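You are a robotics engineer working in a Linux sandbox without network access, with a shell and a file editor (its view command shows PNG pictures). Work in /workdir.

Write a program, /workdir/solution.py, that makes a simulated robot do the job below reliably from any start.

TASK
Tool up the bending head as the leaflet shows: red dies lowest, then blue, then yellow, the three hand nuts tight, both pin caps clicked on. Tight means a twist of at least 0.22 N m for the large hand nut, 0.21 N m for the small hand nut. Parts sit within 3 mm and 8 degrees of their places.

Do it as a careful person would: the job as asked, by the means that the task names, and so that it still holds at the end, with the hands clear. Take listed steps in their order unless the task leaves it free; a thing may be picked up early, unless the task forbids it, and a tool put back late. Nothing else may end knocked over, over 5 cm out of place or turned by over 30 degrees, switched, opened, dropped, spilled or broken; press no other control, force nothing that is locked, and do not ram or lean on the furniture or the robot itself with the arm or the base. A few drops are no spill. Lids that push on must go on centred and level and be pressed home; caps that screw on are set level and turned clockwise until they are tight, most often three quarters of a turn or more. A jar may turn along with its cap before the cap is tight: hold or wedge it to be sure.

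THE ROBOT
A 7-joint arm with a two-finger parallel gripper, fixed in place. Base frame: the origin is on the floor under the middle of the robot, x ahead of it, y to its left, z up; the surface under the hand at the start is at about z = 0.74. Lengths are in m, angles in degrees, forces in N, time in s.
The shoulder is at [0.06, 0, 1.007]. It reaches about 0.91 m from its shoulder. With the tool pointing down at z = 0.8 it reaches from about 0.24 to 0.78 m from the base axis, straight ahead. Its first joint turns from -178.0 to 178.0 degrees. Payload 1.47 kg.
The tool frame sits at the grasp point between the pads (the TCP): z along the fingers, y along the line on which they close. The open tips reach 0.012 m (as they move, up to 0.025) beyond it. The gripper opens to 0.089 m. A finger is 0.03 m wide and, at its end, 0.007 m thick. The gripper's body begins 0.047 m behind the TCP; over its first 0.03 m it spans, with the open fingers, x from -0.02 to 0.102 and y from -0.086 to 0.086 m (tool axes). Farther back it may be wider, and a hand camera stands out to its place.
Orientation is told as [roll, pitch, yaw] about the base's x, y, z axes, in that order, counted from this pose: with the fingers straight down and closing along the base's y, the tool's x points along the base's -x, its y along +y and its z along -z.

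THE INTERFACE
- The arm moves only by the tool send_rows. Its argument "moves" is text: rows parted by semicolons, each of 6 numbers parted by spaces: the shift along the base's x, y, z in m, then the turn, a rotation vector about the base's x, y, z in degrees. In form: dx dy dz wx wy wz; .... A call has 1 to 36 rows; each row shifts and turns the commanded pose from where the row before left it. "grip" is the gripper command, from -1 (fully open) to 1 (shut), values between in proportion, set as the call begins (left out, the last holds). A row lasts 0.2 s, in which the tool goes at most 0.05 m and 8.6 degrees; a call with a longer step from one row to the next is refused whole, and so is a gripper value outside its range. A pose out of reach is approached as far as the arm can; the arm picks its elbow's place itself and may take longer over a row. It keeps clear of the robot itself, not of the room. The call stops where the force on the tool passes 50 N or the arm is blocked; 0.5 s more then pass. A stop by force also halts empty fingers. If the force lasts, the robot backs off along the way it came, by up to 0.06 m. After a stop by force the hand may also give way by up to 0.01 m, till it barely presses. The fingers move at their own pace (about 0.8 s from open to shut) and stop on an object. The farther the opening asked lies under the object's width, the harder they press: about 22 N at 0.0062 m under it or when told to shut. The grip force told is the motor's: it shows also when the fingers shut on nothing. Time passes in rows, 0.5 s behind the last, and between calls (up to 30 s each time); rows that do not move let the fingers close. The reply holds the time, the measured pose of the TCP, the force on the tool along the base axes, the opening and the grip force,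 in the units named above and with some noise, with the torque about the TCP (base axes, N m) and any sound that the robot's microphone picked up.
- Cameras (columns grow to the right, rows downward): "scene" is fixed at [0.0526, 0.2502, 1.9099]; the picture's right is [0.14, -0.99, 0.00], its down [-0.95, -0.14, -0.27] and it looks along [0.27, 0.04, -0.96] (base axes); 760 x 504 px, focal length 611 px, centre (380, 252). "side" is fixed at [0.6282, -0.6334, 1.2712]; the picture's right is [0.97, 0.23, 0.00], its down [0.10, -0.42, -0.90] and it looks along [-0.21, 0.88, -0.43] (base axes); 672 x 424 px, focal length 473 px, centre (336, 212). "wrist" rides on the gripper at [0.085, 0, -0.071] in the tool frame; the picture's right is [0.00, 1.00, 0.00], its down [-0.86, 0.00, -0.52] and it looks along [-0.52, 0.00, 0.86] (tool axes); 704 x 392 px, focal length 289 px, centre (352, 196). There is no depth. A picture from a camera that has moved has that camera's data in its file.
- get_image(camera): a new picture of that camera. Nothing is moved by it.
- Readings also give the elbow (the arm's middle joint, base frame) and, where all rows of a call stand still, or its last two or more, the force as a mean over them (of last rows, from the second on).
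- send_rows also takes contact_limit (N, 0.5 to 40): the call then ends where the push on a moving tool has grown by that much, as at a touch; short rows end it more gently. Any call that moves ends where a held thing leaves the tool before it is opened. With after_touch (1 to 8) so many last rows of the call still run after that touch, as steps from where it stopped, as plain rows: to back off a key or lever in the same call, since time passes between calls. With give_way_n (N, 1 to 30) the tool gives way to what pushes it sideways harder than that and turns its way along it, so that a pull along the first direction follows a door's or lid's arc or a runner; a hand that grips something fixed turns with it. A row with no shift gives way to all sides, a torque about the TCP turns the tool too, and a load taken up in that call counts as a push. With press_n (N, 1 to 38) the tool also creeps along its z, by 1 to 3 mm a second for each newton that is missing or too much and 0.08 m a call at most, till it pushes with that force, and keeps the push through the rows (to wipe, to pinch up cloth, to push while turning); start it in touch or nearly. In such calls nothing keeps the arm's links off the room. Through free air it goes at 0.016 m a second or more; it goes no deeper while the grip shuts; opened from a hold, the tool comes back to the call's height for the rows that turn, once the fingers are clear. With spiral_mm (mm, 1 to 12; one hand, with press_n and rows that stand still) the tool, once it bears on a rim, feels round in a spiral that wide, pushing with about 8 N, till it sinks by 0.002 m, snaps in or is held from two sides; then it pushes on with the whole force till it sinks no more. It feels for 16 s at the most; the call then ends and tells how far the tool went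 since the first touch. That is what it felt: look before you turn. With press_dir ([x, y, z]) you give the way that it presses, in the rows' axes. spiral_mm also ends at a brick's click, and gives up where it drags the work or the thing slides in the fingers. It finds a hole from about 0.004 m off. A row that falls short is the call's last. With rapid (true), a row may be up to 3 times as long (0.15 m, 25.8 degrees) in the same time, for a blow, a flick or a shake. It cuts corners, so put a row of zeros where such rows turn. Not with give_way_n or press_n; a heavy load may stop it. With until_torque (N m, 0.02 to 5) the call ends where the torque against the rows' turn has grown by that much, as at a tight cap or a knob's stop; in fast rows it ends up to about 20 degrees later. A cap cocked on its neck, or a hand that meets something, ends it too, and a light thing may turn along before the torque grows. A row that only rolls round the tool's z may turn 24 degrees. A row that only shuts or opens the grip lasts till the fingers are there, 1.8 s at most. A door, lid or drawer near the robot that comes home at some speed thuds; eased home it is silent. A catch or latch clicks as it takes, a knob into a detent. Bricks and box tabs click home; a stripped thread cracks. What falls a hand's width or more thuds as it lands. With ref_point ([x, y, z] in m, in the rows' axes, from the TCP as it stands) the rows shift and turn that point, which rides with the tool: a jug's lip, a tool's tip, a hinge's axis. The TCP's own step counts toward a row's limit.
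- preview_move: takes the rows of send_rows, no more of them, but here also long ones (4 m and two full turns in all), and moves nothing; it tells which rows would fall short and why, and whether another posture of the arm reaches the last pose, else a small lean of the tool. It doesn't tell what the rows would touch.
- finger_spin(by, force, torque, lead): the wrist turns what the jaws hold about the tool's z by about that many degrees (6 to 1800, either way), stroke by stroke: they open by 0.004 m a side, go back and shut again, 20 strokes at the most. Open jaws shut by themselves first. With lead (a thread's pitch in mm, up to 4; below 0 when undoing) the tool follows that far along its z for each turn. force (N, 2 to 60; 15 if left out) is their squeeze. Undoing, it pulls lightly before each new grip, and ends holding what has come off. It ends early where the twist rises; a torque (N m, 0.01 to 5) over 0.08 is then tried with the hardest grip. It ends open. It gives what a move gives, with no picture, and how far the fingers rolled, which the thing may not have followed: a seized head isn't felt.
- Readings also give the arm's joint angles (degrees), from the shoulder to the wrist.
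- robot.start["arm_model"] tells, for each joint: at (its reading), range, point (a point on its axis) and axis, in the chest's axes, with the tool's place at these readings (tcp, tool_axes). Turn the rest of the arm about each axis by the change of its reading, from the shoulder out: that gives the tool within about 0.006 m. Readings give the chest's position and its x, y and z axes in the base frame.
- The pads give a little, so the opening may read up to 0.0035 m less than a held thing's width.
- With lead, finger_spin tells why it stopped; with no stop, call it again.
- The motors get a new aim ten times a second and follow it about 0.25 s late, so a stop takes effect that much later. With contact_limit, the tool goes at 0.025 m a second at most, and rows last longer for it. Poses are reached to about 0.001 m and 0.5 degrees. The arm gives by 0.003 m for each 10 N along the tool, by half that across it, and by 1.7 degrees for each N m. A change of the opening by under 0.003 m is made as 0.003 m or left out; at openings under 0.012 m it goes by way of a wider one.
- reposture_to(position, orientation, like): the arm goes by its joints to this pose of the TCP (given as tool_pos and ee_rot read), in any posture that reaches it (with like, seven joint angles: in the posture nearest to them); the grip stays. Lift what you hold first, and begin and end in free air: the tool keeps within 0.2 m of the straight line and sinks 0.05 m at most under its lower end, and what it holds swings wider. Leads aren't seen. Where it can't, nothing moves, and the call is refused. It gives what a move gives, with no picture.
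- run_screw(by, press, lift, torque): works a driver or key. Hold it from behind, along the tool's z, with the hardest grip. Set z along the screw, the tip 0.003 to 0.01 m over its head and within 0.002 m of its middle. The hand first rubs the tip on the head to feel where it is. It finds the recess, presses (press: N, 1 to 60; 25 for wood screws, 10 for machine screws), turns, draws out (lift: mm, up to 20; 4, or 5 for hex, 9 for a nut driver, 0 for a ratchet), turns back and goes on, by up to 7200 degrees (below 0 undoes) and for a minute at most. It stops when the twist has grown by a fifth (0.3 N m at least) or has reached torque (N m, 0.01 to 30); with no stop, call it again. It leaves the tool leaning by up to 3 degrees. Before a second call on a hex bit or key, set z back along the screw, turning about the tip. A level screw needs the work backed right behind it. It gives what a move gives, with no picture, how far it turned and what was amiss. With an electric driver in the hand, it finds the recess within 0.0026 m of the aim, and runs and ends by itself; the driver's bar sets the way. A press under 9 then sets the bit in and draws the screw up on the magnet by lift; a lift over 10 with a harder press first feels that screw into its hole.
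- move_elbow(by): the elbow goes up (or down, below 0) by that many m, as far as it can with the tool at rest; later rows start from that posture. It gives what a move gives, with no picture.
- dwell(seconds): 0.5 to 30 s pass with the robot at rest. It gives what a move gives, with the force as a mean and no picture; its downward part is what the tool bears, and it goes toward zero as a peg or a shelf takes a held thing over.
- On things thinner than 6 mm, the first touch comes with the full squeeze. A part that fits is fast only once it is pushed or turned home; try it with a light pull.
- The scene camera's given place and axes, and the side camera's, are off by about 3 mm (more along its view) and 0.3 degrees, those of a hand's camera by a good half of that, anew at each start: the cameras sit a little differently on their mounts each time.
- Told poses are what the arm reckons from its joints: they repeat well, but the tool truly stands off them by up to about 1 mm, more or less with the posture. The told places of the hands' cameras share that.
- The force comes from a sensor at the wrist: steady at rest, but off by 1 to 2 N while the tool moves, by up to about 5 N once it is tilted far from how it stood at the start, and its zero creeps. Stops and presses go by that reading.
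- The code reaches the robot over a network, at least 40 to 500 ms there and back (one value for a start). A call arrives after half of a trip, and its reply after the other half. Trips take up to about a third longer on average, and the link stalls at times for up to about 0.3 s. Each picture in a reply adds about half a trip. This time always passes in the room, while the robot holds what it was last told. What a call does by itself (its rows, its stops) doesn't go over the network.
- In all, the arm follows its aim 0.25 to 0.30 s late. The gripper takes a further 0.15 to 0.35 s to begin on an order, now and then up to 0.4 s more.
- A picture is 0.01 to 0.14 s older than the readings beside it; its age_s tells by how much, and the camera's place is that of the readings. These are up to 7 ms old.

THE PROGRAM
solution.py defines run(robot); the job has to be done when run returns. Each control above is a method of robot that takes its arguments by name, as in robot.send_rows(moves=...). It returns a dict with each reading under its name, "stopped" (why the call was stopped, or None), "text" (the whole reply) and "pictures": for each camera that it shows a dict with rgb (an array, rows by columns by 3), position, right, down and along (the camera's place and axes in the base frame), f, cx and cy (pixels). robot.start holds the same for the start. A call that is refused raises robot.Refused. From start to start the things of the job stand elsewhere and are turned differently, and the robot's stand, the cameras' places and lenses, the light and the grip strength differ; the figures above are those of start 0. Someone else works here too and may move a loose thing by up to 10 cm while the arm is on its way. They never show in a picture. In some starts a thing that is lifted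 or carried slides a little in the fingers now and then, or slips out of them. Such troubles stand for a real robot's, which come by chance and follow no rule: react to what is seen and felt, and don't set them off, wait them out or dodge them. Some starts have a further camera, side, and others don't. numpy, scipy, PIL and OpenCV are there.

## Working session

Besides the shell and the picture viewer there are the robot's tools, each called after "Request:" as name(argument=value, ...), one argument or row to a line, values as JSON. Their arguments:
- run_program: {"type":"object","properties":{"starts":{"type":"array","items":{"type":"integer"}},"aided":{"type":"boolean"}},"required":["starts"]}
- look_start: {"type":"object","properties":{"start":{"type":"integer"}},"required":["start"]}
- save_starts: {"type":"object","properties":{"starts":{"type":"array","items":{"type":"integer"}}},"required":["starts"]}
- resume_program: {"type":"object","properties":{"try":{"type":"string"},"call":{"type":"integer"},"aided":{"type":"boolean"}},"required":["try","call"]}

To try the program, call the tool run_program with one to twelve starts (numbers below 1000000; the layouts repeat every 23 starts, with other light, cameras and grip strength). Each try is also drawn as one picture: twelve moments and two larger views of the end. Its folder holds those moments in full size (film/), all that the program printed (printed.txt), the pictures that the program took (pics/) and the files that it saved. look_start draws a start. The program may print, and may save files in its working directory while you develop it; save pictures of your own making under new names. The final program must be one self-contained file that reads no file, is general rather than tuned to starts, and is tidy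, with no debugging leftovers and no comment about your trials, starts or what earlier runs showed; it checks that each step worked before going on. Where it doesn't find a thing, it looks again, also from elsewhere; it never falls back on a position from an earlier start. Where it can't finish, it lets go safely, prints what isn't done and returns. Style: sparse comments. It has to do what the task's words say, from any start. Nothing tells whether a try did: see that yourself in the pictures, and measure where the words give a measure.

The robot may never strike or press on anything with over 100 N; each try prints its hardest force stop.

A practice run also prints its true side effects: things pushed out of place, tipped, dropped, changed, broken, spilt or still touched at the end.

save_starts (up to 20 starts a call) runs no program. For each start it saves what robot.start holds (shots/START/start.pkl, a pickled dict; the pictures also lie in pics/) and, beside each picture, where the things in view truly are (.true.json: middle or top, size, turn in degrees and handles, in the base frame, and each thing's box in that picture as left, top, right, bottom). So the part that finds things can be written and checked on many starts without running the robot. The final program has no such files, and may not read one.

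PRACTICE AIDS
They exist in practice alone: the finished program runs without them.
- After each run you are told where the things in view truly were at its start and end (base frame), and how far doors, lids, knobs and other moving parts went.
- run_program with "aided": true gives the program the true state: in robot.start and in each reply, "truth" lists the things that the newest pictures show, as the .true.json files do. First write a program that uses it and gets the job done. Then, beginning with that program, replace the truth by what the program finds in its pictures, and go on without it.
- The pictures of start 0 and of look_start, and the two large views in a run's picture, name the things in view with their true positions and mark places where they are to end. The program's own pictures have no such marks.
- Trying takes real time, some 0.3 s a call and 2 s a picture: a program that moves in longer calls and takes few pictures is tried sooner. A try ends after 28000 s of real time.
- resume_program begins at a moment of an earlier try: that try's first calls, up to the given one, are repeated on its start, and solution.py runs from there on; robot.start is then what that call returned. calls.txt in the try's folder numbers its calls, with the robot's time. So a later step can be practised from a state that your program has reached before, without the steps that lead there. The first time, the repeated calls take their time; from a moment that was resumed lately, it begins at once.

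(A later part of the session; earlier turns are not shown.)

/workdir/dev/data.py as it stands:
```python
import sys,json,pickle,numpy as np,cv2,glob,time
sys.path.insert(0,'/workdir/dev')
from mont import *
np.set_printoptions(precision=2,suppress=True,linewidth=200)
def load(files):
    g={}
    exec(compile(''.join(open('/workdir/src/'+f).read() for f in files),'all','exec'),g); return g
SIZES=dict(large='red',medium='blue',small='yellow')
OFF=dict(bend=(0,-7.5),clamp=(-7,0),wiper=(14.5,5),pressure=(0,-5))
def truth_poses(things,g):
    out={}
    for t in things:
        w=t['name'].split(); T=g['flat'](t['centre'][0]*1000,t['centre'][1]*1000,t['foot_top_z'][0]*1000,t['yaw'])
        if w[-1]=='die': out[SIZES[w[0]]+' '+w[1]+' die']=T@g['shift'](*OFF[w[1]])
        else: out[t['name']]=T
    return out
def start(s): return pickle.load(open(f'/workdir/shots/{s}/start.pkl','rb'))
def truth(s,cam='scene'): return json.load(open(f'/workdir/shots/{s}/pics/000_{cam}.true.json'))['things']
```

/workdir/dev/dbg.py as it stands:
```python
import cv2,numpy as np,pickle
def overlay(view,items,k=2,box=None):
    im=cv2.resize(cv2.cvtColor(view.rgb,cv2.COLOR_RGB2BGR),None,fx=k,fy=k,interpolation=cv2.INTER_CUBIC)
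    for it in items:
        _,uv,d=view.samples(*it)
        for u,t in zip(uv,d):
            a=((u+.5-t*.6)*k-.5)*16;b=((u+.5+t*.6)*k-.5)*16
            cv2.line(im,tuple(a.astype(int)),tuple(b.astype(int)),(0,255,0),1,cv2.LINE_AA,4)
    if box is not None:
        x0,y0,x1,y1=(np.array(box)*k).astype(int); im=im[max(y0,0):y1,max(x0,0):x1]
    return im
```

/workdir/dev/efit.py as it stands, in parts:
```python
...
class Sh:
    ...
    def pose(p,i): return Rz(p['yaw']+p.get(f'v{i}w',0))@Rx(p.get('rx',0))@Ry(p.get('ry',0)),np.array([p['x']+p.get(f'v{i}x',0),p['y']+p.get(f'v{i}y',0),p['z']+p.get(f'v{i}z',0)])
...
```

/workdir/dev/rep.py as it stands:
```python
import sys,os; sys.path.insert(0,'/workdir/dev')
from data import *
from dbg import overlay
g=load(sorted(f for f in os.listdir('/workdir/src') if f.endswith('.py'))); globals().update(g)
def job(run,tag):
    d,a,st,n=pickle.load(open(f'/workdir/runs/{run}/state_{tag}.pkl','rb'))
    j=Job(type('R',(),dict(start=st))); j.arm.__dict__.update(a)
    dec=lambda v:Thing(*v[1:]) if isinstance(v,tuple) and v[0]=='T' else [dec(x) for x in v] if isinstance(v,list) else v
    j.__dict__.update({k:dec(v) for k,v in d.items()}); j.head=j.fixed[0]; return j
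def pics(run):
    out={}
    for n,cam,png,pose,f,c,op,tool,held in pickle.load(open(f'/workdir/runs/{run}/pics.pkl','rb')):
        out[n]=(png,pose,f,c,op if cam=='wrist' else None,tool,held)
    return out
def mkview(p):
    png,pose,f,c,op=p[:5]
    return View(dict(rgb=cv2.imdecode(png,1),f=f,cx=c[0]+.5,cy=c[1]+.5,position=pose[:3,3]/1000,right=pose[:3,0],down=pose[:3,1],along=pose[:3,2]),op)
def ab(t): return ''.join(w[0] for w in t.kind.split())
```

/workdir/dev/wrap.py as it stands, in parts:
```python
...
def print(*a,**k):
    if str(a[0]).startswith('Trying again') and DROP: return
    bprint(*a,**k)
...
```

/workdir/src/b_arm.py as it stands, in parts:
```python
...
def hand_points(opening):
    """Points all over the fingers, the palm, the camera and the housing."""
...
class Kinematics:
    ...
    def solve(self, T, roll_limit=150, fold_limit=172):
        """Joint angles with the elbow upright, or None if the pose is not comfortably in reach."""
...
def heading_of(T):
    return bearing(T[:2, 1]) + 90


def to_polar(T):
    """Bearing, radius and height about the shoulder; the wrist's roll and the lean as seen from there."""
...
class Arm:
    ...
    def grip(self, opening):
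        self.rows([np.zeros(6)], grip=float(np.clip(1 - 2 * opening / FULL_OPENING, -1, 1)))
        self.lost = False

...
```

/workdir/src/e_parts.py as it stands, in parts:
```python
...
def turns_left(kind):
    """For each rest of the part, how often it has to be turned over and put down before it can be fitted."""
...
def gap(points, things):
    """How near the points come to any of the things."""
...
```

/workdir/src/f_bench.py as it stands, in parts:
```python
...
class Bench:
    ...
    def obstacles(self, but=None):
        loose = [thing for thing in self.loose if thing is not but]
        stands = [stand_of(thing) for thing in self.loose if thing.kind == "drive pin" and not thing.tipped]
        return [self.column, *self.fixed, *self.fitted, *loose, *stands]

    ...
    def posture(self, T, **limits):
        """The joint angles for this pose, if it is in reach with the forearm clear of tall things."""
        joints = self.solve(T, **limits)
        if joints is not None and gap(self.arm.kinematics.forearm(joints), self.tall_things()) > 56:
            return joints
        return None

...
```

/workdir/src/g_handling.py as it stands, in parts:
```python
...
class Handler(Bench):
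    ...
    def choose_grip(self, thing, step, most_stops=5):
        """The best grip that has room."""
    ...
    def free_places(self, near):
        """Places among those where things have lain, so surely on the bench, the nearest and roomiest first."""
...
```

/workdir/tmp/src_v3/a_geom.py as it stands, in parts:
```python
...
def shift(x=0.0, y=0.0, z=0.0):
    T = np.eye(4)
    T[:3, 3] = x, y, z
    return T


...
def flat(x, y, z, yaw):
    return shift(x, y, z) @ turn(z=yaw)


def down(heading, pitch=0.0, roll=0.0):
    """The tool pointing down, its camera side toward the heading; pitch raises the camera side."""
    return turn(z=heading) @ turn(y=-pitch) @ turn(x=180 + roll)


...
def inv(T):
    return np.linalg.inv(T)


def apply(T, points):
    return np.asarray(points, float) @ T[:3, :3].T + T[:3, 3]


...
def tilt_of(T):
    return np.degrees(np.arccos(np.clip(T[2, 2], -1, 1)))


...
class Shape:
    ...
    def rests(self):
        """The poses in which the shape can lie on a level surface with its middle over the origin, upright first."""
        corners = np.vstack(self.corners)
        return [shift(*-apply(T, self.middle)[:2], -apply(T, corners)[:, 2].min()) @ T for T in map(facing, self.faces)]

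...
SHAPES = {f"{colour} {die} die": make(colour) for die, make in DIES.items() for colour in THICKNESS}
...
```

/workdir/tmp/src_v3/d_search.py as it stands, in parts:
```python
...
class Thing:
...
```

Request:
run_program(
  starts=[8,16,4,1,3,5,6,7,10,14],
)

```text
start 8: the program ran to its end; ended at 2319 s after 950 calls; force stops 0; side effects: none; picture: runs/022_start8/film.png
truly, at the start (base frame, m): large bend die middle [0.516, 0.441, 0.755], turned 156.0 degrees; medium bend die middle [0.124, 0.449, 0.753], turned 45.0 degrees; small bend die middle [0.362, 0.685, 0.751], turned 173.0 degrees; large clamp die middle [0.264, 0.585, 0.755], turned 92.0 degrees; medium clamp die middle [0.207, 0.693, 0.753], turned -28.0 degrees; small clamp die middle [0.069, 0.538, 0.751], turned -16.0 degrees; large wiper die middle [0.576, 0.288, 0.755], turned -149.0 degrees; medium wiper die middle [0.531, 0.195, 0.753], turned 63.0 degrees; small wiper die middle [0.239, 0.293, 0.751], turned 168.0 degrees; large pressure die middle [0.641, -0.031, 0.755], turned 128.0 degrees; medium pressure die middle [0.834, 0.101, 0.753], turned -115.0 degrees; small pressure die middle [0.52, 0.046, 0.751], turned 53.0 degrees; drive pin middle [0.138, 0.606, 0.799], turned 40.0 degrees; tie bar middle [0.755, 0.217, 0.748], turned 50.0 degrees; small hand nut middle [0.292, 0.238, 0.754], turned -81.0 degrees; large hand nut middle [0.325, 0.503, 0.754], turned -57.0 degrees
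truly, at the end (base frame, m): large bend die middle [0.43, 0.359, 0.795], turned -45.0 degrees; medium bend die middle [0.43, 0.359, 0.823], turned -46.0 degrees; small bend die middle [0.43, 0.359, 0.847], turned -45.0 degrees; large clamp die middle [0.399, 0.411, 0.795], turned -46.0 degrees; medium clamp die middle [0.399, 0.412, 0.823], turned -45.0 degrees; small clamp die middle [0.399, 0.411, 0.847], turned -45.0 degrees; large wiper die middle [0.451, 0.31, 0.795], turned -45.0 degrees; medium wiper die middle [0.451, 0.31, 0.823], turned -45.0 degrees; small wiper die middle [0.451, 0.31, 0.847], turned -45.0 degrees; large pressure die middle [0.403, 0.276, 0.795], turned -44.0 degrees; medium pressure die middle [0.642, 0.209, 0.753], turned -94.0 degrees; small pressure die middle [0.403, 0.276, 0.821], turned -45.0 degrees; drive pin middle [0.445, 0.379, 0.826], turned -42.0 degrees; tie bar middle [0.471, 0.347, 0.866], turned 171.0 degrees; small hand nut middle [0.465, 0.303, 0.877], turned 75.0 degrees; large hand nut middle [0.424, 0.353, 0.896], turned 75.0 degrees
INJECT drive pin [-236.   30.  163.] call 123
OK drive pin 123s
INJECT blue clamp die [-254.   88.   79.] call 196
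OK blue clamp die 87s
INJECT red wiper die [268.  19.  83.] call 378
OK red wiper die 660s
INJECT blue pressure die [190.  -7. 152.] call 503
OK blue pressure die 55s
INJECT pin cap [ 12. -75. 177.] call 535
OK pin cap 74s
FAIL the pin cap could not be fitted call 861
INJECT tie bar [282. 108.  73.] call 892
OK tie bar 66s
fitted 18
calls 950 real 2494 s

start 16: the program ran to its end; ended at 1658 s after 710 calls; force stops 0; side effects: none; picture: runs/022_start16/film.png
truly, at the start (base frame, m): large bend die middle [0.333, 0.488, 0.755], turned 174.0 degrees; medium bend die middle [0.219, 0.361, 0.753], turned -65.0 degrees; small bend die middle [0.593, 0.443, 0.751], turned 163.0 degrees; large clamp die middle [0.173, 0.497, 0.755], turned -79.0 degrees; medium clamp die middle [0.329, 0.258, 0.753], turned 79.0 degrees; small clamp die middle [0.387, 0.701, 0.751], turned 65.0 degrees; large wiper die middle [0.812, 0.174, 0.755], turned 124.0 degrees; medium wiper die middle [0.803, 0.346, 0.753], turned -58.0 degrees; small wiper die middle [0.56, 0.104, 0.751], turned 74.0 degrees; large pressure die middle [0.61, -0.084, 0.755], turned -55.0 degrees; medium pressure die middle [0.675, -0.022, 0.753], turned 55.0 degrees; small pressure die middle [0.767, 0.052, 0.751], turned -164.0 degrees; drive pin middle [0.259, 0.609, 0.799], turned 53.0 degrees; tie bar middle [0.682, 0.206, 0.748], turned -75.0 degrees; small hand nut middle [0.397, 0.288, 0.754], turned 9.0 degrees; large hand nut middle [0.493, 0.149, 0.754], turned -168.0 degrees
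truly, at the end (base frame, m): large bend die middle [0.536, 0.324, 0.795], turned -45.0 degrees; medium bend die middle [0.536, 0.324, 0.823], turned -45.0 degrees; small bend die middle [0.536, 0.323, 0.847], turned -46.0 degrees; large clamp die middle [0.505, 0.376, 0.795], turned -46.0 degrees; medium clamp die middle [0.505, 0.376, 0.823], turned -45.0 degrees; small clamp die middle [0.506, 0.376, 0.847], turned -45.0 degrees; large wiper die middle [0.557, 0.274, 0.795], turned -43.0 degrees; medium wiper die middle [0.557, 0.275, 0.823], turned -45.0 degrees; small wiper die middle [0.557, 0.275, 0.847], turned -47.0 degrees; large pressure die middle [0.509, 0.241, 0.795], turned -45.0 degrees; medium pressure die middle [0.509, 0.24, 0.823], turned -45.0 degrees; small pressure die middle [0.655, 0.142, 0.751], turned -84.0 degrees; drive pin middle [0.552, 0.343, 0.826], turned -138.0 degrees; tie bar middle [0.576, 0.311, 0.866], turned -9.0 degrees; small hand nut middle [0.571, 0.268, 0.877], turned -165.0 degrees; large hand nut middle [0.521, 0.264, 0.847], turned -160.0 degrees
INJECT blue bend die [-178.  -94.  108.] call 57
OK blue bend die 77s
INJECT drive pin [-260.   49.  174.] call 117
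OK drive pin 201s
INJECT blue clamp die [ -97. -128.   78.] call 213
OK blue clamp die 102s
INJECT red wiper die [260.  16.  78.] call 316
OK red wiper die 73s
INJECT red pressure die [ 200. -123.  106.] call 393
OK red pressure die 400s
INJECT yellow pressure die [209. -21.  95.] call 559
FAIL the yellow pressure die could not be fitted call 620
INJECT tie bar [139.  44. 108.] call 657
OK tie bar 90s
INJECT large hand nut [ 20. -24. 199.] call 691
FAIL the large hand nut could not be fitted call 710
fitted 14
calls 710 real 1659 s

start 4: the program ran to its end; ended at 3070 s after 961 calls; force stops 0; side effects: none; picture: runs/022_start4/film.png
truly, at the start (base frame, m): large bend die middle [0.725, -0.079, 0.755], turned -119.0 degrees; medium bend die middle [0.523, 0.095, 0.753], turned 12.0 degrees; small bend die middle [0.672, 0.075, 0.751], turned -60.0 degrees; large clamp die middle [0.47, 0.219, 0.755], turned -42.0 degrees; medium clamp die middle [0.76, 0.077, 0.753], turned 71.0 degrees; small clamp die middle [0.476, -0.036, 0.751], turned -95.0 degrees; large wiper die middle [0.688, -0.378, 0.755], turned 48.0 degrees; medium wiper die middle [0.549, -0.405, 0.753], turned -38.0 degrees; small wiper die middle [0.453, -0.441, 0.751], turned 100.0 degrees; large pressure die middle [0.457, -0.594, 0.755], turned 93.0 degrees; medium pressure die middle [0.615, -0.555, 0.753], turned 152.0 degrees; small pressure die middle [0.529, -0.571, 0.751], turned -98.0 degrees; drive pin middle [0.646, 0.185, 0.799], turned 28.0 degrees; tie bar middle [0.766, -0.506, 0.748], turned 145.0 degrees; small hand nut middle [0.445, -0.217, 0.754], turned 146.0 degrees; large hand nut middle [0.456, -0.152, 0.754], turned -80.0 degrees
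truly, at the end (base frame, m): large bend die middle [0.608, -0.2, 0.795], turned -90.0 degrees; medium bend die middle [0.608, -0.2, 0.823], turned -91.0 degrees; small bend die middle [0.608, -0.201, 0.847], turned -92.0 degrees; large clamp die middle [0.624, -0.141, 0.795], turned -90.0 degrees; medium clamp die middle [0.624, -0.15, 0.863], turned -87.0 degrees; small clamp die middle [0.475, -0.034, 0.751], turned -94.0 degrees; large wiper die middle [0.588, -0.25, 0.795], turned -90.0 degrees; medium wiper die middle [0.588, -0.25, 0.823], turned -90.0 degrees; small wiper die middle [0.588, -0.249, 0.847], turned -90.0 degrees; large pressure die middle [0.53, -0.24, 0.795], turned -90.0 degrees; medium pressure die middle [0.4, -0.345, 0.785], turned 134.0 degrees; small pressure die middle [0.53, -0.24, 0.821], turned -90.0 degrees; drive pin middle [0.633, -0.198, 0.826], turned -46.0 degrees; tie bar middle [0.628, -0.238, 0.866], turned 126.0 degrees; small hand nut middle [0.593, -0.264, 0.877], turned 150.0 degrees; large hand nut middle [0.6, -0.2, 0.896], turned -150.0 degrees
INJECT red clamp die [-382.  -94.   82.] call 180
OK red clamp die 76s
INJECT blue clamp die [-48.  24. 173.] call 215
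FAIL the blue clamp die could not be fitted call 395
INJECT red wiper die [153.   6. 106.] call 408
OK red wiper die 207s
INJECT blue pressure die [157. -48. 135.] call 573
OK blue pressure die 55s
INJECT pin cap [ 127. -109.  164.] call 794
OK pin cap 69s
INJECT tie bar [240. -34. 111.] call 874
OK tie bar 89s
INJECT large hand nut [-221. -118.   93.] call 906
OK large hand nut 76s
fitted 17
calls 961 real 4193 s

start 1: the program ran to its end; ended at 4344 s after 1684 calls; force stops 0; side effects: none; picture: runs/022_start1/film.png
truly, at the start (base frame, m): large bend die middle [0.299, 0.633, 0.755], turned -130.0 degrees; medium bend die middle [0.209, 0.393, 0.753], turned -15.0 degrees; small bend die middle [0.437, 0.624, 0.751], turned -69.0 degrees; large clamp die middle [0.03, 0.686, 0.755], turned 167.0 degrees; medium clamp die middle [0.123, 0.699, 0.753], turned -144.0 degrees; small clamp die middle [0.205, 0.803, 0.751], turned 47.0 degrees; large wiper die middle [0.523, 0.219, 0.755], turned 176.0 degrees; medium wiper die middle [0.318, 0.301, 0.753], turned -140.0 degrees; small wiper die middle [0.522, 0.05, 0.751], turned -61.0 degrees; large pressure die middle [0.571, 0.14, 0.755], turned -139.0 degrees; medium pressure die middle [0.601, 0.372, 0.753], turned 69.0 degrees; small pressure die middle [0.656, 0.029, 0.751], turned 132.0 degrees; drive pin middle [0.211, 0.677, 0.799], turned 54.0 degrees; tie bar middle [0.726, 0.172, 0.748], turned 175.0 degrees; small hand nut middle [0.387, 0.21, 0.754], turned -156.0 degrees; large hand nut middle [0.225, 0.519, 0.754], turned -33.0 degrees
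truly, at the end (base frame, m): large bend die middle [0.43, 0.43, 0.795], turned -45.0 degrees; medium bend die middle [0.43, 0.43, 0.823], turned -46.0 degrees; small bend die middle [0.43, 0.43, 0.847], turned -45.0 degrees; large clamp die middle [0.163, 0.632, 0.761], turned 102.0 degrees; medium clamp die middle [0.123, 0.699, 0.753], turned -144.0 degrees; small clamp die middle [0.205, 0.803, 0.751], turned 47.0 degrees; large wiper die middle [0.451, 0.38, 0.795], turned -45.0 degrees; medium wiper die middle [0.451, 0.381, 0.823], turned -45.0 degrees; small wiper die middle [0.451, 0.381, 0.847], turned -45.0 degrees; large pressure die middle [0.403, 0.346, 0.795], turned -46.0 degrees; medium pressure die middle [0.625, 0.128, 0.756], turned 6.0 degrees; small pressure die middle [0.594, 0.187, 0.785], turned 103.0 degrees; drive pin middle [0.446, 0.45, 0.826], turned 147.0 degrees; tie bar middle [0.47, 0.417, 0.866], turned 171.0 degrees; small hand nut middle [0.465, 0.374, 0.877], turned 75.0 degrees; large hand nut middle [0.424, 0.424, 0.896], turned -105.0 degrees
INJECT yellow bend die [-183.  102.   65.] call 97
OK yellow bend die 84s
INJECT drive pin [-245.   45.  174.] call 131
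OK drive pin 618s
INJECT red clamp die [-304.   -9.   92.] call 315
FAIL the red clamp die could not be fitted call 1309
INJECT red pressure die [158. -65. 156.] call 1386
OK red pressure die 54s
INJECT blue pressure die [100.  22. 180.] call 1420
OK blue pressure die 23s
INJECT yellow pressure die [316. -65.  77.] call 1437
FAIL the yellow pressure die could not be fitted call 1601
INJECT tie bar [319.  69.  73.] call 1628
OK tie bar 46s
fitted 13
calls 1684 real 4023 s

start 3: the program ran to its end; ended at 5419 s after 2233 calls; force stops 0; side effects: none; picture: runs/022_start3/film.png
truly, at the start (base frame, m): large bend die middle [0.554, 0.219, 0.755], turned -91.0 degrees; medium bend die middle [0.417, 0.496, 0.753], turned -60.0 degrees; small bend die middle [0.534, 0.305, 0.751], turned 72.0 degrees; large clamp die middle [0.71, 0.197, 0.755], turned 162.0 degrees; medium clamp die middle [0.71, 0.313, 0.753], turned -89.0 degrees; small clamp die middle [0.358, 0.293, 0.751], turned -12.0 degrees; large wiper die middle [0.6, -0.188, 0.755], turned 89.0 degrees; medium wiper die middle [0.397, -0.16, 0.753], turned 85.0 degrees; small wiper die middle [0.679, -0.063, 0.751], turned -141.0 degrees; large pressure die middle [0.4, -0.247, 0.755], turned -2.0 degrees; medium pressure die middle [0.789, -0.183, 0.753], turned 158.0 degrees; small pressure die middle [0.41, -0.344, 0.751], turned -87.0 degrees; drive pin middle [0.508, 0.411, 0.799], turned 6.0 degrees; tie bar middle [0.549, -0.307, 0.748], turned -173.0 degrees; small hand nut middle [0.465, -0.123, 0.754], turned 151.0 degrees; large hand nut middle [0.429, 0.209, 0.754], turned -50.0 degrees
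truly, at the end (base frame, m): large bend die middle [0.558, 0.05, 0.795], turned -90.0 degrees; medium bend die middle [0.558, 0.05, 0.823], turned -90.0 degrees; small bend die middle [0.558, 0.05, 0.847], turned -90.0 degrees; large clamp die middle [0.574, 0.109, 0.795], turned -90.0 degrees; medium clamp die middle [0.69, 0.254, 0.753], turned -68.0 degrees; small clamp die middle [0.645, 0.319, 0.763], turned -63.0 degrees; large wiper die middle [0.598, -0.165, 0.756], turned 45.0 degrees; medium wiper die middle [0.397, -0.16, 0.753], turned 87.0 degrees; small wiper die middle [0.679, -0.063, 0.751], turned -141.0 degrees; large pressure die middle [0.48, 0.01, 0.795], turned -89.0 degrees; medium pressure die middle [0.48, 0.01, 0.823], turned -90.0 degrees; small pressure die middle [0.48, 0.01, 0.847], turned -90.0 degrees; drive pin middle [0.583, 0.053, 0.826], turned -24.0 degrees; tie bar middle [0.578, 0.012, 0.866], turned 127.0 degrees; small hand nut middle [0.467, -0.122, 0.754], turned 151.0 degrees; large hand nut middle [0.55, 0.05, 0.896], turned -150.0 degrees
INJECT blue bend die [-401.  -98.  151.] call 67
OK blue bend die 80s
INJECT yellow bend die [-220.   -8.   67.] call 99
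OK yellow bend die 83s
INJECT blue clamp die [-186.  127.  113.] call 164
OK blue clamp die 36s
INJECT yellow clamp die [-126.  -32.  170.] call 186
OK yellow clamp die 1331s
INJECT red wiper die [194.  44.  83.] call 706
FAIL the red wiper die could not be fitted call 1858
INJECT blue pressure die [168.  92. 110.] call 1896
OK blue pressure die 103s
INJECT pin cap [ 256. -131.   75.] call 1963
OK pin cap 335s
INJECT tie bar [191.  55. 103.] call 2165
OK tie bar 198s
fitted 15
calls 2233 real 5234 s

start 5: the program ran to its end; ended at 1469 s after 746 calls; force stops 0; side effects: none; picture: runs/022_start5/film.png
truly, at the start (base frame, m): large bend die middle [0.485, 0.072, 0.755], turned 42.0 degrees; medium bend die middle [0.382, 0.075, 0.753], turned 170.0 degrees; small bend die middle [0.665, 0.006, 0.751], turned -60.0 degrees; large clamp die middle [0.495, 0.174, 0.755], turned 147.0 degrees; medium clamp die middle [0.694, 0.191, 0.753], turned -109.0 degrees; small clamp die middle [0.372, -0.051, 0.751], turned -106.0 degrees; large wiper die middle [0.381, -0.432, 0.755], turned -143.0 degrees; medium wiper die middle [0.341, -0.324, 0.753], turned -74.0 degrees; small wiper die middle [0.587, -0.399, 0.751], turned -105.0 degrees; large pressure die middle [0.439, -0.648, 0.755], turned 63.0 degrees; medium pressure die middle [0.644, -0.545, 0.753], turned 76.0 degrees; small pressure die middle [0.548, -0.554, 0.751], turned -104.0 degrees; drive pin middle [0.509, 0.274, 0.799], turned -18.0 degrees; tie bar middle [0.699, -0.331, 0.748], turned -120.0 degrees; small hand nut middle [0.654, -0.227, 0.754], turned 91.0 degrees; large hand nut middle [0.431, -0.266, 0.754], turned -16.0 degrees
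truly, at the end (base frame, m): large bend die middle [0.558, -0.15, 0.795], turned -90.0 degrees; medium bend die middle [0.558, -0.15, 0.823], turned -90.0 degrees; small bend die middle [0.558, -0.15, 0.847], turned -90.0 degrees; large clamp die middle [0.573, -0.092, 0.795], turned -90.0 degrees; medium clamp die middle [0.573, -0.091, 0.823], turned -90.0 degrees; small clamp die middle [0.572, -0.091, 0.847], turned -90.0 degrees; large wiper die middle [0.538, -0.199, 0.795], turned -90.0 degrees; medium wiper die middle [0.538, -0.2, 0.823], turned -90.0 degrees; small wiper die middle [0.538, -0.2, 0.847], turned -90.0 degrees; large pressure die middle [0.48, -0.19, 0.795], turned -90.0 degrees; medium pressure die middle [0.48, -0.19, 0.823], turned -90.0 degrees; small pressure die middle [0.48, -0.19, 0.847], turned -90.0 degrees; drive pin middle [0.583, -0.147, 0.826], turned -79.0 degrees; tie bar middle [0.578, -0.188, 0.866], turned -54.0 degrees; small hand nut middle [0.543, -0.214, 0.877], turned 30.0 degrees; large hand nut middle [0.605, -0.225, 0.896], turned -30.0 degrees
INJECT blue bend die [-143.  -69.  140.] call 74
OK blue bend die 68s
INJECT blue clamp die [-218.  115.   89.] call 164
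OK blue clamp die 100s
INJECT red wiper die [208. -97.  83.] call 235
OK red wiper die 213s
INJECT yellow wiper die [119.   9. 174.] call 340
OK yellow wiper die 61s
INJECT yellow pressure die [362. -72.  72.] call 429
OK yellow pressure die 60s
INJECT pin cap [ 74.  42. 194.] call 471
OK pin cap 77s
FAIL the pin cap could not be fitted call 643
INJECT small hand nut [-13. 163.  80.] call 654
OK small hand nut 114s
fitted 18
calls 746 real 1574 s

start 6: the program ran to its end; ended at 1966 s after 779 calls; force stops 0; side effects: none; picture: runs/022_start6/film.png
truly, at the start (base frame, m): large bend die middle [0.352, 0.7, 0.755], turned 6.0 degrees; medium bend die middle [0.24, 0.471, 0.753], turned 37.0 degrees; small bend die middle [0.341, 0.564, 0.751], turned 147.0 degrees; large clamp die middle [0.45, 0.525, 0.755], turned 84.0 degrees; medium clamp die middle [0.268, 0.642, 0.753], turned -100.0 degrees; small clamp die middle [0.145, 0.656, 0.751], turned 5.0 degrees; large wiper die middle [0.602, -0.108, 0.755], turned -44.0 degrees; medium wiper die middle [0.368, 0.185, 0.753], turned -67.0 degrees; small wiper die middle [0.729, 0.14, 0.751], turned 39.0 degrees; large pressure die middle [0.517, 0.03, 0.755], turned -35.0 degrees; medium pressure die middle [0.556, 0.197, 0.753], turned -45.0 degrees; small pressure die middle [0.43, 0.104, 0.751], turned -44.0 degrees; drive pin middle [0.117, 0.49, 0.799], turned 18.0 degrees; tie bar middle [0.718, 0.278, 0.748], turned -152.0 degrees; small hand nut middle [0.597, 0.369, 0.754], turned -141.0 degrees; large hand nut middle [0.165, 0.379, 0.754], turned -160.0 degrees
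truly, at the end (base frame, m): large bend die middle [0.43, 0.359, 0.795], turned -45.0 degrees; medium bend die middle [0.43, 0.359, 0.823], turned -45.0 degrees; small bend die middle [0.43, 0.359, 0.847], turned -45.0 degrees; large clamp die middle [0.399, 0.412, 0.795], turned -46.0 degrees; medium clamp die middle [0.399, 0.411, 0.823], turned -45.0 degrees; small clamp die middle [0.399, 0.411, 0.847], turned -45.0 degrees; large wiper die middle [0.451, 0.31, 0.795], turned -46.0 degrees; medium wiper die middle [0.451, 0.31, 0.823], turned -45.0 degrees; small wiper die middle [0.451, 0.31, 0.847], turned -45.0 degrees; large pressure die middle [0.403, 0.276, 0.795], turned -45.0 degrees; medium pressure die middle [0.403, 0.276, 0.823], turned -45.0 degrees; small pressure die middle [0.509, 0.189, 0.751], turned 44.0 degrees; drive pin middle [0.446, 0.379, 0.826], turned 2.0 degrees; tie bar middle [0.471, 0.346, 0.866], turned -8.0 degrees; small hand nut middle [0.465, 0.303, 0.877], turned 75.0 degrees; large hand nut middle [0.164, 0.499, 0.759], turned 127.0 degrees
INJECT red bend die [-281.   94.   68.] call 43
OK red bend die 173s
INJECT red clamp die [-80.  94. 172.] call 155
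OK red clamp die 178s
INJECT red wiper die [ 351. -100.   83.] call 255
OK red wiper die 94s
INJECT yellow pressure die [ 127. -122.  158.] call 353
OK yellow pressure die 41s
INJECT pin cap [ 46. 118. 154.] call 380
OK pin cap 82s
INJECT large hand nut [-116.  -53.  155.] call 518
FAIL the large hand nut could not be fitted call 779
fitted 18
calls 779 real 2124 s

start 7: the program ran to its end; ended at 3197 s after 869 calls; force stops 0; side effects: none; picture: runs/022_start7/film.png
truly, at the start (base frame, m): large bend die middle [0.497, 0.198, 0.755], turned -99.0 degrees; medium bend die middle [0.397, 0.155, 0.753], turned 17.0 degrees; small bend die middle [0.687, 0.262, 0.751], turned -151.0 degrees; large clamp die middle [0.753, 0.129, 0.755], turned 4.0 degrees; medium clamp die middle [0.55, 0.294, 0.753], turned -165.0 degrees; small clamp die middle [0.464, 0.31, 0.751], turned -152.0 degrees; large wiper die middle [0.432, -0.268, 0.755], turned 58.0 degrees; medium wiper die middle [0.756, -0.134, 0.753], turned 93.0 degrees; small wiper die middle [0.419, -0.422, 0.751], turned -60.0 degrees; large pressure die middle [0.408, 0.005, 0.755], turned 86.0 degrees; medium pressure die middle [0.687, -0.192, 0.753], turned -93.0 degrees; small pressure die middle [0.864, -0.291, 0.751], turned 15.0 degrees; drive pin middle [0.517, 0.431, 0.799], turned 34.0 degrees; tie bar middle [0.702, -0.279, 0.748], turned 5.0 degrees; small hand nut middle [0.36, 0.249, 0.754], turned 25.0 degrees; large hand nut middle [0.477, 0.081, 0.754], turned 58.0 degrees
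truly, at the end (base frame, m): large bend die middle [0.608, 0.0, 0.795], turned -90.0 degrees; medium bend die middle [0.608, 0.0, 0.823], turned -90.0 degrees; small bend die middle [0.753, 0.118, 0.781], turned -42.0 degrees; large clamp die middle [0.754, 0.129, 0.755], turned 5.0 degrees; medium clamp die middle [0.55, 0.294, 0.753], turned -165.0 degrees; small clamp die middle [0.464, 0.31, 0.751], turned -152.0 degrees; large wiper die middle [0.588, -0.05, 0.795], turned -90.0 degrees; medium wiper die middle [0.588, -0.05, 0.823], turned -90.0 degrees; small wiper die middle [0.588, -0.05, 0.847], turned -90.0 degrees; large pressure die middle [0.53, -0.04, 0.795], turned -90.0 degrees; medium pressure die middle [0.53, -0.04, 0.823], turned -90.0 degrees; small pressure die middle [0.53, -0.04, 0.847], turned -90.0 degrees; drive pin middle [0.517, 0.431, 0.799], turned 34.0 degrees; tie bar middle [0.702, -0.279, 0.748], turned 5.0 degrees; small hand nut middle [0.593, -0.064, 0.877], turned -90.0 degrees; large hand nut middle [0.477, 0.081, 0.754], turned 58.0 degrees
INJECT yellow bend die [-41.  30. 186.] call 82
FAIL the yellow bend die could not be fitted call 316
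FAIL the red clamp die could not be fitted call 526
INJECT red wiper die [231. -93.  83.] call 536
OK red wiper die 152s
INJECT yellow pressure die [258. 149.  75.] call 674
OK yellow pressure die 79s
INJECT pin cap [167. -46. 119.] call 719
OK pin cap 106s
INJECT small hand nut [-99. -74. 101.] call 840
OK small hand nut 83s
fitted 11
calls 869 real 5438 s

start 10: the program ran to its end; ended at 2204 s after 848 calls; force stops 0; side effects: wiper nut on the floor; picture: runs/022_start10/film.png
truly, at the start (base frame, m): large bend die middle [0.499, 0.533, 0.755], turned -136.0 degrees; medium bend die middle [0.102, 0.57, 0.753], turned -124.0 degrees; small bend die middle [0.271, 0.716, 0.751], turned 176.0 degrees; large clamp die middle [0.37, 0.672, 0.755], turned 119.0 degrees; medium clamp die middle [0.293, 0.542, 0.753], turned 67.0 degrees; small clamp die middle [0.173, 0.436, 0.751], turned 64.0 degrees; large wiper die middle [0.676, 0.148, 0.755], turned 69.0 degrees; medium wiper die middle [0.62, 0.47, 0.753], turned -155.0 degrees; small wiper die middle [0.518, 0.069, 0.751], turned 154.0 degrees; large pressure die middle [0.686, -0.026, 0.755], turned 72.0 degrees; medium pressure die middle [0.646, 0.261, 0.753], turned 78.0 degrees; small pressure die middle [0.811, 0.127, 0.751], turned -128.0 degrees; drive pin middle [0.172, 0.664, 0.799], turned 66.0 degrees; tie bar middle [0.81, 0.273, 0.748], turned 48.0 degrees; small hand nut middle [0.413, 0.166, 0.754], turned 15.0 degrees; large hand nut middle [0.403, 0.48, 0.754], turned 45.0 degrees
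truly, at the end (base frame, m): large bend die middle [0.5, 0.359, 0.795], turned -45.0 degrees; medium bend die middle [0.501, 0.359, 0.823], turned -45.0 degrees; small bend die middle [0.501, 0.359, 0.847], turned -45.0 degrees; large clamp die middle [0.47, 0.412, 0.795], turned -45.0 degrees; medium clamp die middle [0.469, 0.411, 0.823], turned -45.0 degrees; small clamp die middle [0.469, 0.412, 0.847], turned -45.0 degrees; large wiper die middle [0.522, 0.311, 0.795], turned -46.0 degrees; medium wiper die middle [0.522, 0.31, 0.823], turned -45.0 degrees; small wiper die middle [0.522, 0.31, 0.847], turned -45.0 degrees; large pressure die middle [0.473, 0.276, 0.795], turned -45.0 degrees; medium pressure die middle [0.474, 0.275, 0.823], turned -45.0 degrees; small pressure die middle [0.474, 0.276, 0.847], turned -45.0 degrees; drive pin middle [0.516, 0.379, 0.826], turned 90.0 degrees; tie bar middle [0.541, 0.346, 0.866], turned -9.0 degrees; small hand nut middle [-0.36, -0.39, 0.013], turned 15.0 degrees; large hand nut middle [0.495, 0.353, 0.896], turned -105.0 degrees
INJECT yellow bend die [-378.   25.   73.] call 83
OK yellow bend die 89s
INJECT drive pin [-270.   49.  173.] call 115
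OK drive pin 184s
INJECT blue wiper die [ 44.  58. 199.] call 261
OK blue wiper die 1392s
INJECT pin cap [-137.  -46.   95.] call 548
OK pin cap 77s
INJECT small hand nut [ 72. -69. 193.] call 611
INJECT large hand nut [-217.   25.   79.] call 670
FAIL the small hand nut could not be fitted call 765
INJECT tie bar [217.  40.  76.] call 776
OK tie bar 53s
fitted 18
calls 848 real 2900 s

start 14: the program ran to its end; ended at 9518 s after 3074 calls; force stops 0; side effects: pin holder tipped; picture: runs/022_start14/film.png
truly, at the start (base frame, m): large bend die middle [0.634, 0.171, 0.755], turned -26.0 degrees; medium bend die middle [0.316, 0.386, 0.753], turned -112.0 degrees; small bend die middle [0.461, 0.313, 0.751], turned -113.0 degrees; large clamp die middle [0.674, 0.386, 0.755], turned -42.0 degrees; medium clamp die middle [0.345, 0.527, 0.753], turned 5.0 degrees; small clamp die middle [0.476, 0.411, 0.751], turned 138.0 degrees; large wiper die middle [0.307, 0.0, 0.755], turned 164.0 degrees; medium wiper die middle [0.605, -0.044, 0.753], turned -114.0 degrees; small wiper die middle [0.307, -0.204, 0.751], turned 27.0 degrees; large pressure die middle [0.416, -0.215, 0.755], turned 149.0 degrees; medium pressure die middle [0.331, -0.105, 0.753], turned -174.0 degrees; small pressure die middle [0.469, -0.088, 0.751], turned 40.0 degrees; drive pin middle [0.468, 0.501, 0.799], turned -13.0 degrees; tie bar middle [0.607, -0.161, 0.748], turned 130.0 degrees; small hand nut middle [0.364, 0.173, 0.754], turned 39.0 degrees; large hand nut middle [0.327, 0.085, 0.754], turned 139.0 degrees
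truly, at the end (base frame, m): large bend die middle [0.508, 0.1, 0.795], turned -90.0 degrees; medium bend die middle [0.438, 0.26, 0.763], turned -111.0 degrees; small bend die middle [0.461, 0.313, 0.751], turned -113.0 degrees; large clamp die middle [0.571, 0.364, 0.755], turned 168.0 degrees; medium clamp die middle [0.344, 0.528, 0.753], turned 4.0 degrees; small clamp die middle [0.477, 0.412, 0.751], turned 139.0 degrees; large wiper die middle [0.488, 0.051, 0.795], turned -90.0 degrees; medium wiper die middle [0.52, 0.03, 0.796], turned -101.0 degrees; small wiper die middle [0.488, 0.051, 0.821], turned -91.0 degrees; large pressure die middle [0.427, -0.237, 0.755], turned 160.0 degrees; medium pressure die middle [0.331, -0.105, 0.753], turned -174.0 degrees; small pressure die middle [0.477, -0.092, 0.751], turned 40.0 degrees; drive pin middle [0.357, 0.535, 0.771], turned -78.0 degrees; tie bar middle [0.489, 0.4, 0.77], turned -126.0 degrees; small hand nut middle [0.344, 0.164, 0.753], turned 157.0 degrees; large hand nut middle [0.324, 0.058, 0.754], turned 130.0 degrees
INJECT blue bend die [-166.  -60.  133.] call 67
FAIL the blue bend die could not be fitted call 128
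INJECT red clamp die [-99.  60. 172.] call 165
FAIL the red clamp die could not be fitted call 1084
INJECT red wiper die [ -80. -150.   89.] call 1096
OK red wiper die 170s
INJECT blue wiper die [ 65. -12. 178.] call 1171
OK blue wiper die 1169s
FAIL the yellow wiper die could not be fitted call 1810
INJECT red pressure die [284. -73.  84.] call 1820
FAIL the red pressure die could not be fitted call 3074
fitted 3
calls 3074 real 10417 s
```

```bash
cd /workdir && cat > n.sh <<'E'
#!/bin/bash
# n.sh RUN FROMCALL TOCALL [maxlines]: notes between calls
f=$(ls -d /workdir/runs/$1|head -1)/log.txt
awk -v a=$2 -v b=$3 '/^[0-9]/{n=$1} n>=a&&n<=b&&(/^   #/||/stopped|reach|heard/){if($1=="#")print n,substr($0,6); else if(!/touch/){s=$0; sub(/F \[.*q \[[^]]*\]/,"",s); print s}}' $f | grep -v "^[0-9]* look\|STATE\|^[0-9]* off" | sed 's/array(//g; s/np\.//g; s/  */ /g; s/\. / /g; s/\.,/,/g; s/\.\]/]/g; s/\.0,/,/g; s/\.0\]/]/g; s/; the commanded pose.*//; s/change(tool)//; s/the move was stopped: //' | cut -c1-${W:-150} | head -${4:-40}
E
chmod +x n.sh; ./n.sh 022_start1 315 1309 46
```

```text
315 SETBACK a held thing left the tool
320 seat red clamp die None
322 suspects red clamp die [[-348, -47, 23]] 2.9s
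328 examine red clamp die ([-347, -48, 23]), 'down', [ 1, -0, 0]), '0.80', True_) 15.6s
330 grip red clamp die [-347 -48 23] [ 82 642 771 28 -0 0] cost 21 w 30 skew 0 stops 2 open 42
335 hold red clamp die  ([-0.01, 0.1 , 0.07]), [0 , 0 , 0.38])) 0.70
340 setdown red clamp die [-336 -96 23] down [ 1 -0 -0] 8s
342 suspects red clamp die [[-337, -96, 23]] 1.8s
348 examine red clamp die ([-337, -96, 23]), 'down', [ 1, -0, -0]), '0.80', True_) 16.5s
350 grip red clamp die [-337 -96 23] [ 86 592 772 115 -27 -13] cost 27 w 42 skew 0 stops 1 open 54
355 hold red clamp die  ([-1.45, -0.5 , 2.49]), [0.46, 2.75, 0.14])) 0.78
360 setdown red clamp die [-336 -96 23] down [ 1 -0 -0] 16s
364 suspects red clamp die [[-337, -97, 23]] 2.2s
370 examine red clamp die ([-337, -97, 23]), 'down', [ 1, -0, -0]), '0.83', True_) 18.9s
372 grip red clamp die [-337 -97 23] [ 86 591 772 115 -27 -13] cost 27 w 42 skew 0 stops 1 open 54
377 hold red clamp die  ([-1.6 , -0.4 , 3.17]), [-0.69, 3.52, -0.49])) 0.74
382 setdown red clamp die [-336 -96 23] down [ 1 -0 -0] 10s
384 suspects red clamp die [[-337, -97, 23]] 1.5s
390 examine red clamp die ([-337, -97, 23]), 'down', [ 1, -0, 0]), '0.81', True_) 12.9s
392 grip red clamp die [-337 -97 23] [ 86 591 772 116 -27 -13] cost 27 w 42 skew 0 stops 1 open 54
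397 hold red clamp die  ([-0.82, -1.22, 2.15]), [0.64, 2.3 , 0.45])) 0.78
402 setdown red clamp die [-336 -96 23] down [ 1 -0 -0] 17s
404 suspects red clamp die [[-337, -96, 23]] 1.8s
410 examine red clamp die ([-337, -96, 23]), 'down', [1, 0, 0]), '0.82', True_) 18.4s
412 grip red clamp die [-337 -96 23] [ 86 592 771 115 -27 -13] cost 27 w 42 skew 0 stops 1 open 54
417 hold red clamp die  ([-1.35, -0.79, 2.62]), [-0.1 , 3.09, -0.06])) 0.73
422 setdown red clamp die [-336 -96 23] down [ 1 -0 -0] 15s
424 suspects red clamp die [[-337, -97, 23]] 2.6s
430 examine red clamp die ([-337, -97, 23]), 'down', [ 1, -0, 0]), '0.81', True_) 19.8s
432 grip red clamp die [-337 -97 23] [ 86 591 772 115 -27 -13] cost 27 w 42 skew 0 stops 1 open 54
437 hold red clamp die  ([-1.15, -0.84, 2.95]), [0.6 , 3.09, 0.37])) 0.74
442 setdown red clamp die [-336 -96 23] down [ 1 -0 -0] 14s
444 suspects red clamp die [[-337, -97, 23]] 2.0s
450 examine red clamp die ([-337, -97, 23]), 'down', [ 1, 0, -0]), '0.81', True_) 14.7s
452 grip red clamp die [-337 -97 23] [ 86 591 772 116 -27 -13] cost 27 w 42 skew 0 stops 1 open 54
457 hold red clamp die  ([-1.11, -0.57, 2.23]), [0.04, 1.94, 0.27])) 0.86
462 setdown red clamp die [-336 -96 23] down [ 1 -0 -0] 16s
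464 suspects red clamp die [[-337, -97, 23]] 2.5s
470 examine red clamp die ([-337, -97, 23]), 'down', [ 1, 0, -0]), '0.83', True_) 15.2s
472 grip red clamp die [-337 -97 23] [ 86 591 772 116 -27 -13] cost 27 w 42 skew 0 stops 1 open 54
477 hold red clamp die  ([-1.09, -0.29, 2.8 ]), [-0.29, 2.69, -0.19])) 0.82
482 setdown red clamp die [-336 -96 23] down [ 1 -0 -0] 13s
482 SETBACK the red clamp die cannot be gripped
485 seat red clamp die None
487 suspects red clamp die [[-337, -97, 23]] 1.8s
493 examine red clamp die ([-337, -97, 23]), 'down', [ 1, -0, 0]), '0.83', True_) 16.0s
```

```bash
cd /workdir && echo "-- s1 ypd"; ./n.sh 022_start1 1437 1601 12; echo "-- s1 pin"; ./n.sh 022_start1 131 300 30 | grep -v suspects; echo "-- s3 rwd";  ./n.sh 022_start3 706 1858 22 | grep -v suspects; echo "-- s5 cap"; ./n.sh 022_start5 471 643 24
```

```text
-- s1 ypd
1437 SETBACK a held thing left the tool
1442 seat yellow pressure die None
1444 suspects yellow pressure die [[349, -66, 16], [279, -32, 11]] 5.7s
1450 examine yellow pressure die None 56.0s
1456 examine yellow pressure die ([279, -32, 11]), 'down', [-0, -0, 1]), '0.85', True_) 27.2s
1459 grip yellow pressure die [279 -32 11] [ 21 565 771 172 -4 -30] cost 30 w 32 skew 0 stops 2 open 44
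1464 hold yellow pressure die  ([-0.87, -0.73, 0.91]), [-0.07, 0 , -0.12])) 0.85
1469 setdown yellow pressure die [264 -48 11] down [ 0 -0 1] 11s
1473 suspects yellow pressure die [[263, -49, 11], [350, -66, 16], [353, -68, 16]] 5.3s
1479 examine yellow pressure die ([263, -49, 11]), 'down', [-0, -0, 1]), '0.85', True_) 16.7s
1481 grip yellow pressure die [263 -49 11] [ 21 566 771 -8 4 30] cost 30 w 32 skew 0 stops 2 open 44
1486 hold yellow pressure die  ([-0.76, 0.47, 0.55]), [-0.02, -0 , -0.04])) 0.88
-- s1 pin
131 SETBACK a held thing left the tool
136 seat drive pin None
144 examine drive pin None 18.8s
152 examine drive pin None 20.7s
160 examine drive pin None 18.7s
168 examine drive pin None 20.1s
181 examine drive pin None 23.3s
187 examine drive pin None 25.0s
193 examine drive pin None 22.4s
193 SETBACK the drive pin was not found
196 seat drive pin None
204 examine drive pin ([-225, 47, 7]), 'down', [ 1 , -0.06, -0.07]), '0.52', True_) 15.0s
206 grip drive pin [-225 47 7] [ 65 644 771 68 -1 0] cost 10 w 18 skew 0 stops 1 open 30
211 hold drive pin  ([-7.45, 1.74, 30.49]), [ -0.69, -17.46, 0.11])) 0.53
216 setdown drive pin [-288 -96 7] down [ 1 -0 -0.06] 12s
224 examine drive pin None 17.0s
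230 examine drive pin None 21.2s
238 examine drive pin None 18.5s
244 examine drive pin None 24.6s
-- s3 rwd
706 SETBACK a held thing left the tool
711 seat red wiper die None
719 examine red wiper die ([181, 29, 16]), 'down', [ 0, -1, -0]), '0.93', True_) 18.9s
721 grip red wiper die [181 29 16] [ -13 538 771 -112 28 -11] cost 26 w 30 skew 0 stops 2 open 42
726 hold red wiper die  ([ 0.71, -1.17, -0.1 ]), [0.15, 0 , 0.25])) 0.93
731 setdown red wiper die [216 48 16] down [-0 -1 -0] 14s
739 examine red wiper die ([215, 48, 16]), 'down', [ 0, -1, -0]), '0.98', True_) 14.7s
741 grip red wiper die [215 48 16] [ -16 565 771 -109 28 -10] cost 26 w 30 skew 0 stops 2 open 42
746 hold red wiper die  ([ 0.46, -0.31, 0.12]), [ 0.17, -0 , 0.29])) 0.90
751 setdown red wiper die [216 48 16] down [-0 -1 -0] 12s
759 examine red wiper die ([216, 49, 16]), 'down', [ 0, -1, -0]), '0.98', True_) 13.2s
761 grip red wiper die [216 49 16] [ -16 566 772 -110 28 -10] cost 26 w 30 skew 0 stops 2 open 42
766 hold red wiper die  ([ 0.59, -0.37, 0.2 ]), [0.17, 0 , 0.29])) 0.93
771 setdown red wiper die [216 48 16] down [-0 -1 -0] 14s
779 examine red wiper die ([216, 49, 16]), 'down', [ 0, -1, -0]), '0.97', True_) 18.3s
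781 grip red wiper die [216 49 16] [ -16 566 771 -110 28 -10] cost 26 w 30 skew 0 stops 2 open 42
786 hold red wiper die  ([ 0.12, -0.53, -0.34]), [0.08, 0 , 0.15])) 0.90
791 setdown red wiper die [216 48 16] down [-0 -1 -0] 12s
-- s5 cap
471 SETBACK a held thing left the tool
476 seat pin cap None
478 suspects pin cap [[341, -158, 8]] 0.1s
484 examine pin cap ([ 341, -157, 8]), 'down', [-0, -0, -1]), '0.85', False_) 12.0s
487 grip pin cap [ 341 -158 8] [-56 592 771 -4 -0 0] cost 0 w 18 skew 0 stops 0 open 30
493 hold pin cap  ([ 0.16, -0.41, -0.01]), [ 0, -0, -0])) 0.78
495 lower pin cap end [ 12.11 -75.53 148.95] short 0 True calls 1
496 975.3 line 6 {'contact_limit': 28.0} [ 12.1 -75.4 149.6] ['heard: snap']
500 seat pin cap [-0.18 -0.25 -0.07 0 0 -0 ] 0.89
502 suspects pin cap [] 0.3s
504 suspects pin cap [] 0.0s
506 suspects pin cap [] 0.0s
508 suspects pin cap [] 0.0s
510 suspects pin cap [] 0.0s
512 suspects pin cap [] 0.0s
514 suspects pin cap [[-100, 259, 9]] 0.3s
520 examine pin cap ([-80, 259, 5]), 'down', [ 0.99, -0 , -0.17]), '0.77', True_) 9.6s
520 SETBACK the pin cap cannot be gripped
523 seat pin cap None
525 suspects pin cap [[205, 289, 9]] 0.1s
531 examine pin cap ([210, 289, 9]), 'down', [ 1, 0, -0]), '0.67', True_) 9.2s
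533 grip pin cap [210 289 9] [-25 841 770 31 31 -51] cost 47 w 18 skew 0 stops 3 open 30
538 SETBACK the pin cap was not gripped
541 seat pin cap None
```

```bash
cd /workdir && ls runs/022_start3/state_r* | head -5; cat > tmp/t.py <<'E'
import sys; sys.path.insert(0,'/workdir/dev')
from rep import *
import glob
np.set_printoptions(precision=2,suppress=True,linewidth=200)
run,tag,kind=sys.argv[1:4]
j=job(run,tag); step=j.steps[len(j.fitted)]; j.tried=[]
t=[t for t in j.loose if t.kind==kind][0]; print(turns_left(kind),[f for f in SHAPES[kind].faces])
c=j.choose_grip(t,step); print(to_polar(c.tool),c.stops,c.grip.cost)
j.loose.remove(t); j.held=Thing(kind,inv(c.grip.pose),tipped=True); j.width=c.grip.width; j.arm.aim=shift(z=44)@c.tool
held=j.held
for rest in range(len(held.shape.rests)):
    tool = held.shape.rests[rest] @ inv(held.pose)
    drop = max(0, 1.5 - apply(tool, hand_points(round(j.width)))[:, 2].min())
    print(rest,'lean',180-tilt_of(tool),tool[2,1],'drop',drop)
    if 180-tilt_of(tool)<72 and abs(tool[2,1])<.55:
        cnt=collections.Counter(); things=j.obstacles()
        for place, swing in itertools.product(j.free_places(j.arm.aim[:3,3])[:50], (0, 30, -30, 60, -60, 90, -90, 135, -135)):
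            spot = flat(*place, heading_of(j.arm.aim) - heading_of(tool) + swing); T=spot@shift(z=drop)@tool
            q=j.solve(T,180,180)
            cnt['noik' if q is None else 'roll' if abs(q[6])>125 else 'fold' if q[3]>152 else 'fore' if j.posture(T) is None else 'lift' if j.posture(shift(z=44)@T,roll_limit=125,fold_limit=152) is None else 'back' if j.posture(T@shift(z=-45),roll_limit=125,fold_limit=152) is None else 'gap' if gap(apply(T,hand_points(round(j.width+12))),things)<10 else 'ok']+=1
        print(cnt)
E
python3 tmp/t.py 022_start1 r482 "red clamp die"
```

```text
runs/022_start3/state_r1036.pkl
runs/022_start3/state_r1199.pkl
runs/022_start3/state_r1364.pkl
runs/022_start3/state_r1527.pkl
runs/022_start3/state_r164.pkl
[0, 2, 1, 1, 1, 1] [(0, 0, -1), (0, 0, 1), (0, 1, 0), (0, -1, 0), (1, 0, 0), (-1, 0, 0)]
[ 85.47 591.06 771.71 116.14 -26.93 -13.22] 1 27.142857142857146
0 lean 59.999999999999986 1.0605752387249067e-16 drop 0
Counter({'roll': 282, 'noik': 157, 'gap': 7, 'fold': 3, 'back': 1})
1 lean 120.0 -1.0605752387249068e-16 drop 143.228587194322
2 lean 89.99999999999999 1.0 drop 52.62
3 lean 89.99999999999999 -1.0 drop 52.62
4 lean 30.0 -6.123233995736765e-17 drop 0
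Counter({'ok': 290, 'gap': 77, 'roll': 36, 'noik': 28, 'back': 12, 'lift': 7})
5 lean 149.99999999999997 6.12323399573677e-17 drop 177.02776679714717
```

```bash
cd /workdir && cat > tmp/t2.py <<'E'
import sys; sys.path.insert(0,'/workdir/dev')
from rep import *
j=job('022_start1','r482')
for pitch in (60,50,-30):
  for r in (480,560,640,720):
    print(pitch,r,end=': ')
    for h in (0,15,30,45,60,90,120):
        q=j.solve(shift(60+r,0,770)@down(h,pitch),180,180)
        print('%3d:'%h,'%-19s'%(q is not None and ' '.join('%d'%v for v in q[3:])),end='')
    print()
E
python3 tmp/t2.py
```

```text
60 480:   0: 150 0 -75 0         15: 145 153 45 -172     30: 142 128 48 -164     45: 137 105 52 -158     60: 129 85 59 -154      90: 107 55 75 -149     120: 80 35 96 -151      
60 560:   0: 136 0 -62 0         15: 129 152 38 -167     30: 127 126 43 -158     45: 122 104 49 -151     60: 113 84 58 -145      90: 87 56 79 -140      120: 41 38 109 -139     
60 640:   0: 120 0 -51 0         15: 111 149 31 -162     30: 110 122 38 -149     45: 105 100 47 -141     60: 95 81 57 -136       90: 59 55 85 -129      120: False              
60 720:   0: 101 0 -39 0         15: 90 141 22 -151      30: 90 114 33 -137      45: 84 93 45 -129       60: 72 76 58 -124       90: False              120: False              
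50 480:   0: 152 0 -57 0         15: 140 150 29 -165     30: 139 124 34 -155     45: 136 101 41 -149     60: 130 81 48 -146      90: 112 52 66 -145     120: 89 32 85 -150      
50 560:   0: 138 0 -45 0         15: 123 146 23 -159     30: 124 118 30 -147     45: 121 96 39 -140      60: 114 78 48 -137      90: 92 51 70 -137      120: 59 33 95 -142      
50 640:   0: 121 0 -35 0         15: 105 136 16 -147     30: 107 109 26 -135     45: 104 89 37 -129      60: 96 72 49 -127       90: 66 49 77 -127      120: False              
50 720:   0: 102 0 -24 0         15: 86 117 11 -126      30: 88 96 24 -119       45: 83 79 37 -116       60: 72 65 52 -115       90: False              120: False              
-30 480:   0: 91 0 77 0           15: 92 -6 76 -9         30: 95 -12 73 -17       45: 100 -18 69 -26      60: 106 -25 63 -34      90: 120 -41 48 -47     120: 131 -61 31 -58     
-30 560:   0: 58 0 92 0           15: 60 -6 90 -10        30: 66 -12 86 -21       45: 74 -18 79 -30       60: 83 -24 71 -39       90: 100 -37 54 -54     120: 114 -54 34 -68     
-30 640:   0: False               15: False               30: False               45: False               60: 43 -23 88 -46       90: 76 -33 62 -62      120: 95 -46 39 -78      
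-30 720:   0: False               15: False               30: False               45: False               60: False               90: False              120: 68 -38 47 -88      
```

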